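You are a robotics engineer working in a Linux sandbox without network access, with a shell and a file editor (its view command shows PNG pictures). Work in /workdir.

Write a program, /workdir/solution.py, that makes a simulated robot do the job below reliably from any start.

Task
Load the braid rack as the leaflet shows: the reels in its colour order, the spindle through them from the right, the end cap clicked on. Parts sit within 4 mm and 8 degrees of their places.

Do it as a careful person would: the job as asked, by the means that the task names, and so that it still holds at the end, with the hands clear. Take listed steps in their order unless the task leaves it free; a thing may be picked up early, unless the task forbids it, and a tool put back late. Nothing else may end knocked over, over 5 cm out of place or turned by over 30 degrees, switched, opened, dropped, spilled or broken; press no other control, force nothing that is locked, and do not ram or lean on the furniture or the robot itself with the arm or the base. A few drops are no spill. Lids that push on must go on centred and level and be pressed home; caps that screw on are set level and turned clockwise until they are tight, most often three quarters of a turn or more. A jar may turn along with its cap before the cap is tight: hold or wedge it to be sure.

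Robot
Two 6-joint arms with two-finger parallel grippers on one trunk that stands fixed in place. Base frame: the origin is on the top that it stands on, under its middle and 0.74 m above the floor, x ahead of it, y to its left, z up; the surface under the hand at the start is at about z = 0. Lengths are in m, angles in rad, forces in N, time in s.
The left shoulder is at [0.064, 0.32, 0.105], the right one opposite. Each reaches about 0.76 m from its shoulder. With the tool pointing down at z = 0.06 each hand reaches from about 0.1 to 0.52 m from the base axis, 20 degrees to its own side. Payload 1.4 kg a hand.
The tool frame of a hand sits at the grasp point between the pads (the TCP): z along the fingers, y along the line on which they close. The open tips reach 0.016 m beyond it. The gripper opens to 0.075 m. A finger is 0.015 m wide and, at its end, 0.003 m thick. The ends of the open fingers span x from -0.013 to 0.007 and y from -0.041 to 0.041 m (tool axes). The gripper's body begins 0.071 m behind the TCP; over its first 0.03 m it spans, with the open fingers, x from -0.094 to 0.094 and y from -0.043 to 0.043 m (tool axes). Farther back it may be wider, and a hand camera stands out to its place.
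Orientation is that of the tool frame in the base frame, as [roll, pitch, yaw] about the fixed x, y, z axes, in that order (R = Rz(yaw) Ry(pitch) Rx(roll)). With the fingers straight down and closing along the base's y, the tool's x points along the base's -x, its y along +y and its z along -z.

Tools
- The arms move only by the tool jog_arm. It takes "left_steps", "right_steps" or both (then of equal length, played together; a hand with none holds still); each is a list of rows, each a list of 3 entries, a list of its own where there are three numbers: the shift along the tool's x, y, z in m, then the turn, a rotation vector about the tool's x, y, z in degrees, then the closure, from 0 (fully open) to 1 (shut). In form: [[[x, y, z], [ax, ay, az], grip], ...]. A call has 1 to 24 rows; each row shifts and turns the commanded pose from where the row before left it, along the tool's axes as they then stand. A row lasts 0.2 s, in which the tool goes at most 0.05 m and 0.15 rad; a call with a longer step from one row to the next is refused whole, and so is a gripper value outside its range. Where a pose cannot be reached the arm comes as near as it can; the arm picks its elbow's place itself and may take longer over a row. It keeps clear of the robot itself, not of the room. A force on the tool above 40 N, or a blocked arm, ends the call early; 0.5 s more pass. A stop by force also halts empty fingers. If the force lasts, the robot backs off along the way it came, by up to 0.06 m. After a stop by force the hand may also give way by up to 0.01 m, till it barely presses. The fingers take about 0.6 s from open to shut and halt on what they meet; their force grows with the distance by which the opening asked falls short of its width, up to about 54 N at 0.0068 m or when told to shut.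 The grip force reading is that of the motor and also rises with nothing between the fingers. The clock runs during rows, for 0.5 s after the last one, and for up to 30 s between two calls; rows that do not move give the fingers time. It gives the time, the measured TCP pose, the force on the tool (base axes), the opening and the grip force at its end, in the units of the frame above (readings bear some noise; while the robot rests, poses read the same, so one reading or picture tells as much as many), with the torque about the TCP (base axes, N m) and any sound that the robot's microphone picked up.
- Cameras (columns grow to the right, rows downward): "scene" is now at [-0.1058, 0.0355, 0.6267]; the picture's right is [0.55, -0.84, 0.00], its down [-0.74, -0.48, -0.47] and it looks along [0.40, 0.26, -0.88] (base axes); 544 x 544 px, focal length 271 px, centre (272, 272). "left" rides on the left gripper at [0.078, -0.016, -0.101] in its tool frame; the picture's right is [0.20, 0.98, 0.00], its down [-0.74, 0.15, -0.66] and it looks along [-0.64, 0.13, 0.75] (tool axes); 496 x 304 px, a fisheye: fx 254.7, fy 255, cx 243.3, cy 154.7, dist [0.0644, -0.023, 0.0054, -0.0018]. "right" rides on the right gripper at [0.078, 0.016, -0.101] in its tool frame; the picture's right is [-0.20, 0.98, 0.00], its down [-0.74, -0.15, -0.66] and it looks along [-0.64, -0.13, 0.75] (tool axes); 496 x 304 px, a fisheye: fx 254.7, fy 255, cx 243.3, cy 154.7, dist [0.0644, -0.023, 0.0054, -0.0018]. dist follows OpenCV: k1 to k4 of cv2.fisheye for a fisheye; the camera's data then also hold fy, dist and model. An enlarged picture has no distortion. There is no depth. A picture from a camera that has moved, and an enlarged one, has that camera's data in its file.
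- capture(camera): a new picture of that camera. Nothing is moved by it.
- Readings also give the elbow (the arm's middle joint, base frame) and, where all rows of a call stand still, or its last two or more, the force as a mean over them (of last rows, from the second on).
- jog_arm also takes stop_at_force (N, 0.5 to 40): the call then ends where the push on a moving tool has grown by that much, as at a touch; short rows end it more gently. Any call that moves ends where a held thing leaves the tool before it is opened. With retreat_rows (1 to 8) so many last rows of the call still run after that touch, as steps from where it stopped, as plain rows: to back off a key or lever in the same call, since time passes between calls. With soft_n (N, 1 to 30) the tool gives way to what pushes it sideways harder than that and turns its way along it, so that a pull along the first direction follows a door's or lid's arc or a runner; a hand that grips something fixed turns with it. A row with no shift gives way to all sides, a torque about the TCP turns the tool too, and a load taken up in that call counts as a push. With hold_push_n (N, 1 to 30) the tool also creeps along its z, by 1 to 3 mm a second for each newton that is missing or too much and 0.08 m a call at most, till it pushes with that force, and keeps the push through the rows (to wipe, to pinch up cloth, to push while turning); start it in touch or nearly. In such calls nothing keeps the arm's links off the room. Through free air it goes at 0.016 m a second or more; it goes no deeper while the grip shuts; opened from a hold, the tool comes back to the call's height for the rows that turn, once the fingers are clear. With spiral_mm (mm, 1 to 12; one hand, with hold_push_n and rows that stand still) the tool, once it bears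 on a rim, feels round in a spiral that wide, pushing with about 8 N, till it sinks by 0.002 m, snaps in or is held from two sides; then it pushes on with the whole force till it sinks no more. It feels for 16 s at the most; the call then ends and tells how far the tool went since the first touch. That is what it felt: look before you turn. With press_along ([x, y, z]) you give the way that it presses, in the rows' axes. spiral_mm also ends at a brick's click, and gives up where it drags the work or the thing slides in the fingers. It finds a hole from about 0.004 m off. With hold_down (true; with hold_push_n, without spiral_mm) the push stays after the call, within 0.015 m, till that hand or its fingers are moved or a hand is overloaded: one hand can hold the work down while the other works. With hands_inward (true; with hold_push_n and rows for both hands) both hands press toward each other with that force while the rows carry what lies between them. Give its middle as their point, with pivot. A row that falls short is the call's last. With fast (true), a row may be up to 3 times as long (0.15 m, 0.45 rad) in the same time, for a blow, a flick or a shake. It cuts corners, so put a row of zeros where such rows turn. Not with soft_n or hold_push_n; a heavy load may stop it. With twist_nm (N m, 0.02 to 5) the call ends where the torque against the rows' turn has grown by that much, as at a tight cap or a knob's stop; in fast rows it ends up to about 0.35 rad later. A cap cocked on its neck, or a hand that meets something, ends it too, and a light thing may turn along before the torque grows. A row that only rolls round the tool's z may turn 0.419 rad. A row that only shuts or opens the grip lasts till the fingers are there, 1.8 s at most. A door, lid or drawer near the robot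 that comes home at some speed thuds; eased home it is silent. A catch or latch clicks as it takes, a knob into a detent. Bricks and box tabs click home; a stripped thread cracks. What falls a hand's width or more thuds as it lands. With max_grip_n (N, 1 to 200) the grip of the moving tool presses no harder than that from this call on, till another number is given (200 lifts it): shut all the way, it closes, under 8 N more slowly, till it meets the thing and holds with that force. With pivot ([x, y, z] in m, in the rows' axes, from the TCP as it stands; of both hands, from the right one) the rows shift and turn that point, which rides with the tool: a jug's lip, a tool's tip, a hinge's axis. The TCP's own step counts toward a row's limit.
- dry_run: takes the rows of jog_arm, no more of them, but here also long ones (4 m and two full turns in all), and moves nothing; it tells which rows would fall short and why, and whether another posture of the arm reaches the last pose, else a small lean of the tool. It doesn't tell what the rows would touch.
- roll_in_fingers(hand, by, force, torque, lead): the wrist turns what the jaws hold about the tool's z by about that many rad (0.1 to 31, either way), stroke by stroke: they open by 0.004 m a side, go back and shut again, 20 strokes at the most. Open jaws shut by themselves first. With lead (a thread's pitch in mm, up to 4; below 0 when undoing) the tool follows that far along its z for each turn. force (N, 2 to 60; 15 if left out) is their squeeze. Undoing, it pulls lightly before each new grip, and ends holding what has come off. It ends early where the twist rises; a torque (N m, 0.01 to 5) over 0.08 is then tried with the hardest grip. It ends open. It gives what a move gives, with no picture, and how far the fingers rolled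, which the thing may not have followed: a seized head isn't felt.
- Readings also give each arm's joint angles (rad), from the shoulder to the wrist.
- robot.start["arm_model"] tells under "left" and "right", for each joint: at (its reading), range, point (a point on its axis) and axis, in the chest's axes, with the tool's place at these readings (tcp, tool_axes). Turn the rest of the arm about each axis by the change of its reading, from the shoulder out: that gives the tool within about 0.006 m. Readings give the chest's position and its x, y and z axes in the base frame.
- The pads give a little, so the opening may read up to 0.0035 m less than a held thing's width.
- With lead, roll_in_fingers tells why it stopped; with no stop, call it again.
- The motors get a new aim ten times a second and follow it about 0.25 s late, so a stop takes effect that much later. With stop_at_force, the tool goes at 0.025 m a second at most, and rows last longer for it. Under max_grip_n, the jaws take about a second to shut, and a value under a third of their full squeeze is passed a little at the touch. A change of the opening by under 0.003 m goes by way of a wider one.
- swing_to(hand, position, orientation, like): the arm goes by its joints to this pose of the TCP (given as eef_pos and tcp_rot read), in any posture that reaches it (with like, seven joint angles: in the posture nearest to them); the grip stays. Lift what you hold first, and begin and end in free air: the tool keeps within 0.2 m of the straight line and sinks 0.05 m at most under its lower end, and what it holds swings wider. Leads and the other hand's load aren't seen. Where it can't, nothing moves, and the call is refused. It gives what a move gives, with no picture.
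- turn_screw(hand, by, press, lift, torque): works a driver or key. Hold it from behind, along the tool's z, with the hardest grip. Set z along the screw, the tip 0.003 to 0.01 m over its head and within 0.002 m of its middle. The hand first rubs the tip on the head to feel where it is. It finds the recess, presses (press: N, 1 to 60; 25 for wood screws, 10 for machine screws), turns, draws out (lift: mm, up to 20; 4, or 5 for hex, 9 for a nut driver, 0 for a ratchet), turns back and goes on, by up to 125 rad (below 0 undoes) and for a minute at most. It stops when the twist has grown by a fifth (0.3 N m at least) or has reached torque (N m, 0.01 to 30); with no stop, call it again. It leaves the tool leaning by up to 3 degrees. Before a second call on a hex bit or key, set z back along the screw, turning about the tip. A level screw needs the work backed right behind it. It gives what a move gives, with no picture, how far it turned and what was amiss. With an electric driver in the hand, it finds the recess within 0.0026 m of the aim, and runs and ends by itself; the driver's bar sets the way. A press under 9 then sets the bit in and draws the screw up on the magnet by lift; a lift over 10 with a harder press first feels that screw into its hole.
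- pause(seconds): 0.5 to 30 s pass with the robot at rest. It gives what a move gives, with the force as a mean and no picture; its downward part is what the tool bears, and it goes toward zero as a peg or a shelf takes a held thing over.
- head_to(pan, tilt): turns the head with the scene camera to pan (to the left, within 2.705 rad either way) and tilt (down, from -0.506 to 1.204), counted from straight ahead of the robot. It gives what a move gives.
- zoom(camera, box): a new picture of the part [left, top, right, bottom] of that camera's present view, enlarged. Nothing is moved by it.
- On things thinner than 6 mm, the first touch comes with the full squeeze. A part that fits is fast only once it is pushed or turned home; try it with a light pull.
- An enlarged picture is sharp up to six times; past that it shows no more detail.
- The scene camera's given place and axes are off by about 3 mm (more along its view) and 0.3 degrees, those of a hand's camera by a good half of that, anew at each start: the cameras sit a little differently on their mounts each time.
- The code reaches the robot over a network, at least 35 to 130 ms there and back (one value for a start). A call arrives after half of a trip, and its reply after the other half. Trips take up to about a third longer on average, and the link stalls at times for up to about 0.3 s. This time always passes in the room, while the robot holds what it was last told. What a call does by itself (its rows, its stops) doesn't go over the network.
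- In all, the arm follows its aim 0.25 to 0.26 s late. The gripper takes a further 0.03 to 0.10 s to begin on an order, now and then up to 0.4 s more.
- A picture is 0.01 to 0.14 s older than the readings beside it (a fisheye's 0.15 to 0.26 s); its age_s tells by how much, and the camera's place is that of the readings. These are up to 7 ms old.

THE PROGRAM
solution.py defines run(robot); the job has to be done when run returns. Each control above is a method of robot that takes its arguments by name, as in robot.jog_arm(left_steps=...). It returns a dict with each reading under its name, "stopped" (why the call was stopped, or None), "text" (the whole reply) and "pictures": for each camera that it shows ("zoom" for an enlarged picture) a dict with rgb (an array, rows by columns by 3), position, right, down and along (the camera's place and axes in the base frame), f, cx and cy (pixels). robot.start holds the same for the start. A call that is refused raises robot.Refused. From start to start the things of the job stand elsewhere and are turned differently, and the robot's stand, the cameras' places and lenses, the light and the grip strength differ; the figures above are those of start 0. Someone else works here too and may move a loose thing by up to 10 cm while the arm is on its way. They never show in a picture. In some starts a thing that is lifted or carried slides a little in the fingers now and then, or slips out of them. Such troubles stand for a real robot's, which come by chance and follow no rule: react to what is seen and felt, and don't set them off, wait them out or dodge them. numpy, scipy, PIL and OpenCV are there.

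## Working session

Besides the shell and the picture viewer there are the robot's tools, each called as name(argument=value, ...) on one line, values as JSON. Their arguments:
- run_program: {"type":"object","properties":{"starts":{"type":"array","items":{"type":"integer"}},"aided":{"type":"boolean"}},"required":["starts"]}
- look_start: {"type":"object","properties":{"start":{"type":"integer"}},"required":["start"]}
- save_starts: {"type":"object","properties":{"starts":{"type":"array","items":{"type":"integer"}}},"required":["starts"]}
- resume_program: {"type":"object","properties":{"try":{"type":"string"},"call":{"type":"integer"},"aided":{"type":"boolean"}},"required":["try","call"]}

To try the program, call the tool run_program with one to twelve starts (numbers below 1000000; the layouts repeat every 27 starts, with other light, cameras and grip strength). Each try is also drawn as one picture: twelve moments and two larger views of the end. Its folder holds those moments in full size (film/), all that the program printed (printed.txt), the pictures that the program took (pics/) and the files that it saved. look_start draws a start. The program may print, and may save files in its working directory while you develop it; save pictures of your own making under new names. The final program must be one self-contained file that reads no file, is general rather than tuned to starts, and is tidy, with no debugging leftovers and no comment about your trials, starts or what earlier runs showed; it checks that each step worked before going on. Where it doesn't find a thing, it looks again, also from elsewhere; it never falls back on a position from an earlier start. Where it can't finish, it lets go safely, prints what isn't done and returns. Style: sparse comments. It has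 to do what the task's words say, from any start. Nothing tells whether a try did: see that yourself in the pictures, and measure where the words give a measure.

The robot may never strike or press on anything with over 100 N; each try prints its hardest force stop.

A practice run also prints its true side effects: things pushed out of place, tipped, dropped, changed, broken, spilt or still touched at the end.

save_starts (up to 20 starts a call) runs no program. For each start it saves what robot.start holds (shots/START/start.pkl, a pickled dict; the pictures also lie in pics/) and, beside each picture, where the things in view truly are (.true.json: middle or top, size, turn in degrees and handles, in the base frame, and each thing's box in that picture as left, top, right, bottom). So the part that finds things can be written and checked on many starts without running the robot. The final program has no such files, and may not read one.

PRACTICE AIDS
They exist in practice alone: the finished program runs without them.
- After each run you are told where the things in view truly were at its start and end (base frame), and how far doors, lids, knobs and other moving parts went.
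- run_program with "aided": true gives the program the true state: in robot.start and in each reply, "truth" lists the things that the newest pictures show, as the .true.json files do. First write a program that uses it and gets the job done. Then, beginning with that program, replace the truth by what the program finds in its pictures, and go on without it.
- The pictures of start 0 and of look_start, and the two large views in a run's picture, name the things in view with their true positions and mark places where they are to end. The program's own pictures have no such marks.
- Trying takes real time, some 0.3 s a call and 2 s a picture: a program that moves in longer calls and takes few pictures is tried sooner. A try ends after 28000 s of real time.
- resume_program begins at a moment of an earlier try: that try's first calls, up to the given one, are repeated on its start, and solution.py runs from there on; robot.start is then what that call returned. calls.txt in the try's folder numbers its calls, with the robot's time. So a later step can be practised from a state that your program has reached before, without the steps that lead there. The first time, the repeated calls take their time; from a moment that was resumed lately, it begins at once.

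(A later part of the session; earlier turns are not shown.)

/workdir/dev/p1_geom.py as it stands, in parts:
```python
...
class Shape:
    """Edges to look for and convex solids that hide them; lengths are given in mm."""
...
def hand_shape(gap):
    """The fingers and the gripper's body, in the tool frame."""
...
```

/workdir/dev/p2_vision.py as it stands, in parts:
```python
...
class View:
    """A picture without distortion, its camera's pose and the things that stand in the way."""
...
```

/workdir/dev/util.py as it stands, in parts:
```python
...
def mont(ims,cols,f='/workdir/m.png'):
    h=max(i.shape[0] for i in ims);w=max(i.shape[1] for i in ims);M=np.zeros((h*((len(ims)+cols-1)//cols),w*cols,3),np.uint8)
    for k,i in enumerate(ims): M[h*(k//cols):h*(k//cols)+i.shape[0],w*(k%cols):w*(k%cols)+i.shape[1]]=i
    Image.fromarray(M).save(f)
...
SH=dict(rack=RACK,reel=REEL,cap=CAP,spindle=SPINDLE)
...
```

```bash
cd /workdir; cat dev/p5_job.py; cat dev/p9_debug.py; cat dev/x9.py; cat dev/util.py
```

```text
# ---------------------------------------------------------------- the job

TIP, MOUTH = EY * SPINDLE_HALF, -EY * CAP_HALF
AIMS = np.array([(0, 0, 0), (0, 0, 0), (0, 0, 2), (0, 0, -2), (2, 0, 0), (-2, 0, 0)]) * MM


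def levelled(T):
    return axis_frame(T[:3, 3], T[:3, 1] * (1, 1, 0))


def raised(T, height):
    return shifted(T, EZ * height)


def along(T, distance):
    return shifted(T, T[:3, 1] * distance)


def grip_on(tilt, place=0.0):
    """The tool in a part's frame: jaws across its axis, camera on its -y side, fingers leaning toward +y."""
    R = np.c_[-EY, -EX, -EZ] @ rot(-tilt * DEG * EY)
    return frame(EY * place - R @ PAD, R)


def hand_points(arm, gap):
    """Points on the fingers' edges and the camera's case, in the tool frame."""
    edge = np.array([(7, 2, -64), (6.7, 0, 16), (-5.9, 0, 16), (-42.5, 1.3, -28), (-94, 2, -62)]) * MM
    edge = np.vstack([np.linspace(a, b, 16) for a, b in zip(edge, edge[1:])]) + EY * gap / 2
    case = np.array(list(itertools.product((-21, 0, 21), (-21, 0, 21), (2, -23)))) * MM
    return np.vstack([edge, edge * (1, -1, 1), apply(arm.mount, case)])


class Job:
    def __init__(self, robot):
        self.robot = robot
        self.left, self.right = Arm(robot, 'left'), Arm(robot, 'right')
        self.scene = View(robot.start['pictures']['scene'])
        self.parts = {}
        self.order = []

    @property
    def rack(self):
        return self.parts['rack']

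    def shape(self, name):
        return {'rack': RACK, 'spindle': SPINDLE, 'cap': CAP}.get(name, REEL)

    def on_rack(self, y, z):
        return self.rack @ frame((0, y, z))

    def seat(self, colour):
        return self.on_rack((2 - self.order.index(colour)) * POCKET_PITCH, SEAT_HEIGHT)

    def room(self, arm, tool, gap, but):
        """How near the hand would come to the other parts."""
        P = apply(tool, hand_points(arm, gap))
        return min(self.shape(n).distance(apply(inv(T), P)) for n, T in self.parts.items() if n != but)

    def corners(self, *names):
        return np.vstack([apply(self.parts[n], self.shape(n).corners()) for n in names])

    def screen(self, view):
        view.screens[1:] = [(self.shape(n), T, 0.5 * MM) for n, T in self.parts.items()]
        if view.source == 'scene':
            view.screens += [(hand_shape(arm.gap), arm.tool, 3 * MM) for arm in (self.left, self.right)]
        return view

    def look(self, arm, *names, border=8):
        return self.screen(arm.look(self.corners(*names), border))

    def look_over(self, points, border=4):
        view = zoom(self.robot, 'scene', self.scene.pixel(points), border, self.scene.rgb.shape)
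        view.screens = [(Shape(), np.eye(4), 0)]
        return self.screen(view)

    def see_rack(self, arm, view=None):
        return arm.observe(self.screen(view or self.look(arm, 'rack')), RACK, lambda _: self.rack)

    def see_mount(self, arm):
        hand = hand_shape(arm.gap)
        view = arm.look(apply(arm.tool, hand.creases[:, :3]))
        view.screens = [(Shape(), arm.tool, 0)]
        arm.observe(view, hand, arm.tool_by)

    def measure(self, name, views, doubt, least=0.55):
        fit = search(self.shape(name), views, [self.parts[name]], doubt)
        if fit.share < least or fit.support < 20:
            return False
        self.parts[name] = fit.pose
        return True

    def see_held(self, arm, name, fresh=False):
        """Where a held part sits in the hand and, from the same picture, where the hand is by the rack."""
        self.parts[name] = arm.part
        view = self.look(arm, name, 'rack')
        for doubt, least in ((spread(1, (1, 0.1, 1)), 0.6), (spread((2, 4, 4), (8, 0.1, 2)), 0.45))[fresh:]:
            arm.carry(arm.part, doubt)
            if arm.observe(view, self.shape(name), arm.part_by, least):
                self.parts[name] = arm.part
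                self.see_rack(arm, view)
                self.parts[name] = arm.part
                return
        raise Trouble('the %s is not in the hand' % name)

    def bring(self, arm, pose, within, pace=0.015, point=(0, 0, 0)):
        goal = arm.tool_for(pose)
        arm.move(goal, pace)
        return arm.settle(goal, within, apply(inv(goal) @ pose, point))

    def pick(self, arm, name, grip, width, force, least=0.55):
        arm.travel(raised(levelled(self.parts[name]) @ grip, 0.07))
        for height, doubt in ((0.025, spread((8, 8, 3), (1.5, 0.1, 5))), (0, spread(2, (1, 0.1, 1.5)))):
            if not self.measure(name, [self.look(arm, name, border=25)], doubt, least):
                raise Trouble('the %s is not where it was' % name)
            goal = raised(levelled(self.parts[name]) @ grip, height)
            arm.move(goal, 0.02)
            arm.settle(goal, 1.5 * MM, PAD)
        arm.set_grip(0, max_grip_n=force)
        arm.carry(self.parts[name], spread(2, 2))
        if abs(arm.gap - width) > 4 * MM:
            raise Trouble('the %s was missed' % name)
        arm.move(raised(goal, 0.075), 0.02)

    def reel_grip(self, colour):
        """The grip that leaves the hand most room, and the wrist some, where the reel lies and in its pocket."""
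        arm, seat = self.left, self.seat(colour)

        def merit(choice):
            grip = grip_on(*choice)
            room = min(self.room(arm, T @ grip, 2 * REEL_RADIUS - 2 * MM, colour)
                       for T in (levelled(self.parts[colour]), seat))
            margin = min(arm.solve(raised(seat, h) @ grip)[1] for h in (0, 0.055))
            return min(room / MM, 4) - 0.3 * abs(choice[1]) / MM - 0.03 * abs(choice[0] - 10) + 50 * min(margin - 0.1, 0)
        return grip_on(*max(itertools.product(range(-3, 28, 3), np.arange(-4, 3) * MM), key=merit))

    def load_reel(self, colour):
        arm, seat = self.left, self.seat(colour)
        self.pick(arm, colour, self.reel_grip(colour), 2 * REEL_RADIUS, 30)
        aside = along(seat, {0: -4, 4: 2}.get(self.order.index(colour), -2) * MM)
        arm.travel(arm.tool_for(raised(aside, 0.06)))
        self.see_held(arm, colour, True)
        for pose, within in ((raised(aside, 0.055), 1.5), (raised(aside, 0.021), 1.5), (raised(seat, 0.02), 0.8),
                             (raised(seat, 0.002), 1.5)):
            self.bring(arm, pose, within * MM)
            self.see_held(arm, colour)
        arm.set_grip(0.068)
        arm.move(raised(arm.tool, 0.065), 0.02)
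        self.parts[colour] = seat
        view = self.look(arm, colour, 'rack')
        self.see_rack(arm, view)
        if not self.measure(colour, [view], spread(2, (3, 0.1, 3))):
            raise Trouble('the %s reel is not in its pocket' % colour)
        arm.grip = 0.0

    def see_from_head(self, arm, name):
        """Corrects a held part's height, which the hand's camera tells least well."""
        view = self.look_over(self.corners(name, 'rack'))
        fit = search(RACK, [view], [self.rack], spread((3, 3, 1), 0.3), 4, 2, 2)
        if fit.share > 0.5:
            view.pose = self.rack @ inv(fit.pose) @ view.pose
            arm.carry(arm.part, spread((0.3, 0.5, 2.5), (0.7, 0.1, 0.2)))
            arm.observe(view, self.shape(name), arm.part_by, 0.4)

    def line_up(self, arm, name, pose, end):
        """Brings the leading end of a held part, by sight, in line with where the pose has it."""
        for step in range(6):
            if step % 2 == 0:
                self.see_held(arm, name)
                self.see_from_head(arm, name)
            miss = apply(pose, end) - apply(arm.part, end)
            miss -= pose[:3, 1] * (pose[:3, 1] @ miss)
            if np.linalg.norm(miss) > 0.9 * MM:
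                arm.nudge(0.8 * miss, apply(inv(arm.tool) @ arm.part, end))
            elif step % 2 == 0:
                return

    def slide(self, arm, name, pose, end, steer=0.5):
        """Pushes a held part, that end first, along its axis in short steps; tells whether it got to the pose."""
        way = unit(pose[:3, :3] @ end)
        usual = np.clip(arm.lag(way), 1 * MM, 3 * MM)
        for step in range(40):
            left = way @ (pose[:3, 3] - arm.part[:3, 3])
            if left < 1.5 * MM or arm.lag(way) > usual + 7 * MM:
                break
            x = offset(arm.tool, arm.tool_for(shifted(pose, -left * way)))
            x[:3] *= max(0, 1 - 0.7 * MM / np.linalg.norm(x[:3]))
            stride = min(left + 1 * MM, (10 if steer else 6) * MM)
            arm.play([shifted(nudged(arm.command, steer * x), way * stride)], 0.006)
            if steer and step % 3 == 1:
                self.see_held(arm, name)
        if arm.lag(way) > usual + 3 * MM:
            arm.play([shifted(arm.command, way * (usual + 2 * MM - arm.lag(way)))])
        return left < 4 * MM

    def approach(self, arm, name, touch, end):
        """Brings a held part in line, 5 mm short of the pose at which its leading end would touch."""
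        way = unit(touch[:3, :3] @ end)
        self.bring(arm, shifted(touch, -0.016 * way), 1.5 * MM)
        self.see_held(arm, name)
        self.slide(arm, name, shifted(touch, -0.005 * way), end)
        self.line_up(arm, name, touch, end)

    def thread_spindle(self):
        arm, home = self.right, self.on_rack(SPINDLE_HOME, HOLE_HEIGHT)
        entry = along(home, KNOB_LENGTH - 2 * SPINDLE_HALF)
        self.pick(arm, 'spindle', grip_on(28, 10 * MM - SPINDLE_HALF), 24 * MM, 200, 0.3)
        arm.travel(arm.tool_for(raised(along(entry, -0.02), 0.04)))
        self.see_held(arm, 'spindle', True)
        for aim in AIMS:
            self.approach(arm, 'spindle', entry @ frame(aim), TIP)
            if self.slide(arm, 'spindle', along(entry, 0.01), TIP, 0):
                break
        else:
            raise Trouble('the spindle does not enter the rack')
        hole = self.on_rack(-RACK_INSIDE, HOLE_HEIGHT)
        for aim in AIMS[1:]:
            lean = hole @ frame(R=rot(np.cross(EY, aim) / RACK_INSIDE / 1.5)) @ inv(hole)
            if self.slide(arm, 'spindle', lean @ along(home, -0.018), TIP) and self.slide(arm, 'spindle', home, TIP):
                return
            self.slide(arm, 'spindle', along(arm.part, -0.02), -TIP, 0)
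        raise Trouble('the spindle does not go through')

    def span(self):
        """How far the held cap is from the held spindle's middle."""
        return self.rack[:3, 1] @ (self.left.part[:3, 3] - self.right.part[:3, 3])

    def squeeze(self, forces):
        """Presses cap and spindle together (apart, below 0) with these forces in turn, then eases off.

        Tells whether the cap was heard to snap on and how far it moved from the spindle."""
        axis = self.rack[:3, 1]
        aims = {arm: arm.per_newton(way, arm.part[:3, 3]) for arm, way in ((self.left, -axis), (self.right, axis))}

        def push(*forces):
            reply = self.robot.jog_arm(**{arm.side + '_steps': arm.rows([aim(f) for f in forces], 0.05)
                                          for arm, aim in aims.items()})
            for arm in aims:
                arm.take(reply)
                arm.command = arm.read if reply['stopped'] else arm.command
            return bool(re.search('heard.*(snap|click)', reply['text'])), reply['stopped']
        before = self.span()
        for force in forces:
            snapped, stopped = push(force, force, force)
            moved = self.span() - before
            if snapped or stopped or abs(moved) > 15 * MM:
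                break
        return (not stopped and push(*np.linspace(force, 0, 7)[1:], 0)[0]) or snapped, moved

    def fit_cap(self):
        arm, home = self.left, self.on_rack(CAP_HOME, HOLE_HEIGHT - 0.4 * MM)
        touch = along(home, 13 * MM)
        self.pick(arm, 'cap', raised(grip_on(-10, 2 * MM), 3.5 * MM), 24 * MM, 200, 0.4)
        arm.travel(arm.tool_for(raised(along(touch, 0.016), 0.04)))
        self.see_held(arm, 'cap', True)
        for aim in AIMS:
            self.slide(self.right, 'spindle', self.on_rack(SPINDLE_HOME, HOLE_HEIGHT), TIP, 0)
            self.approach(arm, 'cap', touch @ frame(aim), MOUTH)
            self.slide(arm, 'cap', along(home, 2 * MM), MOUTH, 0)
            self.right.take(arm.reply)
            if self.span() < SPINDLE_HALF + 5 * MM and self.squeeze((4, 8, 11, 14, 16, 18, 20, 22))[0]:
                if self.squeeze((-3, -5))[1] < 9 * MM:
                    return
            if not self.slide(arm, 'cap', along(touch, 0.008), -MOUTH, 0):
                break
        raise Trouble('the cap was not heard to click on')


# ---------------------------------------------------------------- DEBUG (development only)
import pickle, time, traceback, inspect
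from PIL import Image
np.set_printoptions(precision=1, suppress=True, linewidth=200)
_log = open('log.txt', 'w')
JOB = None
def say(*a):
    print(*a, file=_log, flush=True)
def sx(x): return np.r_[x[:3] / MM, x[3:] / DEG]
def ps(T): return f'{T[:3, 3] / MM} ax{np.degrees(np.array([np.arctan2(-T[0, 1], T[1, 1]), np.arcsin(np.clip(T[2, 1], -1, 1))]))}'
def who():
    return '<'.join(f.function for f in inspect.stack(0)[2:6] if f.function not in ('<module>', 'run', 'wrapped', '<genexpr>'))
def draw(view, items, scale=1.5, gamma=0.8):
    im = cv2.resize((255 * (view.rgb / 255.) ** gamma).astype(np.uint8), None, fx=scale, fy=scale, interpolation=cv2.INTER_CUBIC)
    for shape, T in items:
        P, uv, n, _ = view.outline(shape, T)
        if not len(P): continue
        gap, st = view.nearest_edges(uv, n, 2.5)
        for u, m, g, s in zip(uv, n, gap, st):
            t = np.array([-m[1], m[0]]) * 1.5; a = ((u - t + .5) * scale - .5) * 16; b = ((u + t + .5) * scale - .5) * 16
            cv2.line(im, tuple(a.astype(int).tolist()), tuple(b.astype(int).tolist()), (0, 255, 255) if abs(g) < 1 and s > .3 else (255, 0, 255), 1, cv2.LINE_AA, 4)
    return im
_search = search; _n = [0]
NAMES = {id(RACK): 'rack', id(REEL): 'reel', id(CAP): 'cap', id(SPINDLE): 'spindle'}
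def search(shape, views, guesses, doubt, *a, **k):
    t = time.process_time(); fit = _search(shape, views, guesses, doubt, *a, **k); _n[0] += 1
    nm = NAMES.get(id(shape), 'other')
    sd = sx(np.sqrt(np.diag(np.linalg.inv(fit.info + np.linalg.inv(doubt)))))
    say(f'  fit{_n[0]:03d} {nm} call{getattr(views[0], "call", 0)} share {fit.share:.2f} sup {fit.support:.0f} chi {fit.surprise:.0f} d{sx(offset(guesses[0], fit.pose))} sd{sd} at {ps(fit.pose)} {time.process_time() - t:.1f}s {who()}')
    Image.fromarray(np.hstack([cv2.resize(draw(v, [(shape, fit.pose)]), (744, 744)) for v in views])).save(f'fit{_n[0]:03d}_{nm}.jpg', quality=85)
    pickle.dump(dict(views=[dict(call=getattr(v, 'call', 0), pose=v.pose, screens=[(NAMES.get(id(s), getattr(s, 'gap', None)), T, m) for s, T, m in v.screens]) for v in views], guesses=guesses, doubt=doubt, shape=nm, pose=fit.pose, a=a, k=k), open(f'fit{_n[0]:03d}.pkl', 'wb'))
    return fit
_hand_shape = hand_shape
def hand_shape(gap):
    s = _hand_shape(gap); s.gap = gap; return s
_zoom = zoom
def zoom(robot, *a, **k):
    v = _zoom(robot, *a, **k); v.call = robot.n; return v
class Spy:
    def __init__(s, robot): s.robot = robot; s.start = robot.start; s.n = 0; s.Refused = robot.Refused
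    def __getattr__(s, name):
        def wrapped(**k):
            s.n += 1
            r = getattr(s.robot, name)(**k)
            if name not in ('zoom', 'capture'):
                ex = [x for x in r['text'].split('\n') if not x.startswith(('left_', 'right_', 'chest', 'head', 'time_s', 'left joints', 'right joints'))]
                if ex or r.get('stopped'): say('  !!', s.n, r.get('stopped'), ex)
            if 'left_steps' in k and 'right_steps' in k: say(s.n, 'both', *[f"{a[0]} {np.array(r[a + '_eef_pos']) / MM} {np.degrees(r[a + '_tcp_rot'])} F{np.array(r[a + '_wrist_force'])}" for a in ('left', 'right')])
            if 'truth' in r and name == 'zoom':
                now = {(t['name'], tuple(t['centre']), t.get('yaw') if abs(t.get('tilt') - 90) > 3 else 0, t.get('tilt')) for t in r['truth'] if t['name'] in ('braid reel', 'steel spindle', 'end cap', 'braid rack')}
                new = now - s.__dict__.setdefault('seen', set()); s.seen |= now
                if new: say('  truth', s.n, *sorted(new))
            return r
        return wrapped
_play = Arm.play
def play(self, aims, *a, **k):
    ok = _play(self, aims, *a, **k)
    lag = offset(self.read, self.command)
    say(f'{self.robot.n} t{self.reply["time_s"]} {self.side[0]} {who()} tcp{self.tool[:3, 3] / MM} lag{self.read[:3, :3] @ lag[:3] / MM}{self.read[:3, :3] @ lag[3:] / DEG} F{self.force} gap {self.gap / MM:.1f} gf {self.reply[self.side + "_gripper_force"]} {k or ""} {"" if ok else "STOPPED"}')
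    return ok
Arm.play = play
_settle = Arm.settle
def settle(self, goal, within=1 * MM, point=(0, 0, 0), *a, **k):
    say('   before settle', self.miss(goal, point) / MM)
    ok = _settle(self, goal, within, point, *a, **k)
    say('   settled', ok, self.miss(goal, point) / MM, offset(self.tool, goal)[3:] / DEG); return ok
Arm.settle = settle
def checkpoint(job, name):
    st = dict(parts=job.parts, order=job.order, n=job.robot.n, scene=job.scene, arms={a.side: {k: v for k, v in a.__dict__.items() if k != 'robot'} for a in (job.left, job.right)})
    st['scene'] = job.scene.__dict__
    pickle.dump(st, open(f'ck_{name}.pkl', 'wb')); say('##### checkpoint', name, 'call', job.robot.n)
def restore(robot, f):
    st = pickle.load(open(f, 'rb')); job = Job.__new__(Job); job.robot = robot; job.parts = st['parts']; job.order = st['order']; robot.n = st['n']
    job.scene = View.__new__(View); job.scene.__dict__.update(st['scene'])
    for side, d in st['arms'].items():
        a = Arm.__new__(Arm); a.__dict__.update(d); a.robot = robot; setattr(job, side, a)
    return job
def run(robot):
    robot = Spy(robot); job = Job(robot); out = {}
    job.parts = dict(rack=frame((.259, .25, .012)))
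    def keep(k, v): out[k] = dict(pic={**{n: getattr(v, n) for n in ('source', 'f', 'centre', 'pose', 'rgb', 'size')}}, screens=[(NAMES.get(id(s), getattr(s, 'gap', None)), T, m) for s, T, m in v.screens]); pickle.dump(out, open('views.pkl', 'wb')); return v
    box = lambda xs, ys, zs: np.array(list(itertools.product(xs, ys, zs)))
    try:
        keep('start', job.scene)
        v = keep('rack', job.look_over(job.corners('rack'), 10))
        job.parts['rack'] = search(RACK, [v], [job.rack], spread((6, 6, 4), (.2, .2, 2))).pose; out['rackT'] = job.rack
        keep('leaf', job.look_over(box((.46, .62), (0, .5), (0, .2))))
        keep('right', job.look_over(box((.05, .42), (-.22, .2), (0,))))
        arm = job.left
        for y, z, tilt in ((-0.03, 0.115, 0), (0.03, 0.115, 20)):
            arm.travel(job.on_rack(y, z) @ grip_on(tilt))
            job.see_rack(arm)
            if tilt == 0: job.see_mount(arm)
        for y in (.16, .30):
            arm.travel(job.on_rack(y, 0.115) @ grip_on(-10))
            for k, x in enumerate((-.1, .1)):
                keep(f'look{y}_{k}', job.screen(arm.look(apply(job.on_rack(y, 0), box((x - .15, x + .15), (-.1, .3), (0,))))))
    except Exception:
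        say(traceback.format_exc()); print(traceback.format_exc()[-600:])
import json,pickle,glob,sys,os
from PIL import Image
for _f in ('p1_geom','p2_vision','p3_arm'): exec(open(f'/workdir/dev/{_f}.py').read())
np.set_printoptions(precision=2,suppress=True,linewidth=180)
def loadpic(f):
    f=f.replace('.png','');c=json.load(open(f+'.json'));c={k:np.array(v) if isinstance(v,list) else v for k,v in c.items()}
    c['rgb']=np.array(Image.open(f+'.png').convert('RGB'));return c
def draw(view,items,scale=2,gamma=0.8):
    im=cv2.resize((255*(view.rgb/255.)**gamma).astype(np.uint8),None,fx=scale,fy=scale,interpolation=cv2.INTER_CUBIC)
    for shape,T in items:
        P,uv,n,_=view.outline(shape,T)
        if not len(P): continue
        gap,st=view.nearest_edges(uv,n,2.5)
        for u,m,g,s in zip(uv,n,gap,st):
            t=np.array([-m[1],m[0]])*1.5;a=((u-t+.5)*scale-.5)*16;b=((u+t+.5)*scale-.5)*16
            cv2.line(im,tuple(a.astype(int).tolist()),tuple(b.astype(int).tolist()),(0,255,255) if abs(g)<1 and s>.3 else (255,0,255),1,cv2.LINE_AA,4)
    return im
def mont(ims,cols,f='/workdir/m.png'):
    h=max(i.shape[0] for i in ims);w=max(i.shape[1] for i in ims);M=np.zeros((h*((len(ims)+cols-1)//cols),w*cols,3),np.uint8)
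    for k,i in enumerate(ims): M[h*(k//cols):h*(k//cols)+i.shape[0],w*(k%cols):w*(k%cols)+i.shape[1]]=i
    Image.fromarray(M).save(f)
def sx(x): return np.r_[x[:3]/MM,x[3:]/DEG]
def bundle(build,D,free,views,Ts,reaches,prior=None,sig=3.0,pose_info=None):
    D=dict(D);D0=dict(D);Ts=list(Ts);n=len(free);m=len(views)
    for reach in reaches:
        S=build(D);Sd=[build({**D,k:D[k]+0.01}) for k in free]
        rows=[];gaps=[];sts=[]
        for j,(v,T) in enumerate(zip(views,Ts)):
            J,gap,st=edge_equations(v,S,T,reach);P,uv,nm,k=v.outline(S,T);eye=apply(inv(T),v.pose[:3,3])
            A=np.zeros((len(P),n+6*m));A[:,n+6*j:n+6*j+6]=J
            for a,s in enumerate(Sd):
                Q=s.edges(eye)[0]
                if len(Q)==len(S.edges(eye)[0]): A[:,a]=((Q[k]-P)*J[:,:3]).sum(1)/0.01
            rows.append(A);gaps.append(gap);sts.append(st)
        A=np.vstack(rows);gap=np.hstack(gaps);st=np.hstack(sts);x=np.zeros(n+6*m);sp=max(.3*reach,.7)
        H0=np.diag(np.r_[[1/sig**2]*n,np.tile([1e4]*3+[200]*3 if pose_info is None else pose_info,m)])
        for _ in range(5):
            w=st/(1+((gap-A@x)/sp)**2)**2/sp**2;H=A.T@(A*w[:,None])+H0;x=np.linalg.solve(H,A.T@(w*gap))
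        for a,k in enumerate(free):D[k]+=x[a]
        Ts=[nudged(T,x[n+6*j:n+6*j+6]) for j,T in enumerate(Ts)]
    sd=np.sqrt(np.diag(np.linalg.inv(H)))
    print(' '.join(f'{k}={D[k]:.2f}({sd[a]:.2f})' for a,k in enumerate(free)))
    return D,Ts
SH=dict(rack=RACK,reel=REEL,cap=CAP,spindle=SPINDLE)
def loadfit(d,n):
    p=pickle.load(open(f'/workdir/runs/{d}/fit{n:03d}.pkl','rb'));vs=[]
    for w in p['views']:
        zs=[int(l.split()[0]) for l in open(f'/workdir/runs/{d}/calls.txt') if l.strip().endswith('zoom')];fs=sorted(glob.glob(f'/workdir/runs/{d}/pics/*_zoom.png'),key=lambda f:int(f.split('/')[-1].split('_')[0]))
        v=View(loadpic(fs[zs.index(w['call'])-len(zs)]));v.pose=w['pose'];v.screens=[(SH[s] if s in SH else Shape() if s is None else hand_shape(s),T,m) for s,T,m in w['screens']];vs.append(v)
    return p,vs
```

```bash
cd /workdir; cat > dev/t_v.py <<'E'
exec(open('/workdir/dev/util.py').read())
S=[4,6,7,9,10,11,14,15,16,19,21,24]
def loadviews(s,run='019'):
    d=pickle.load(open(f'/workdir/runs/{run}_start{s}/views.pkl','rb'));out={}
    for k,e in d.items():
        if k=='rackT': out[k]=e; continue
        v=View.__new__(View);v.__dict__.update(e['pic']);v.smooth=cv2.GaussianBlur(v.rgb.astype(np.float32),(0,0),.7);v._maps=None
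        v.screens=[(SH[s] if s in SH else Shape() if s is None else hand_shape(s),T,m) for s,T,m in e['screens']];out[k]=v
    return out
E
python3 - <<'E'
exec(open('/workdir/dev/t_v.py').read())
V={s:loadviews(s) for s in S}
mont([V[s]['start'].rgb for s in S],4,'/workdir/m.png')
mont([V[s]['leaf'].rgb for s in S],4,'/workdir/m2.png')
mont([V[s][k].rgb for s in S[:3] for k in ('look0.16_0','look0.16_1','look0.3_0','look0.3_1')],4,'/workdir/m3.png')
E
```

```text
(no output)
```

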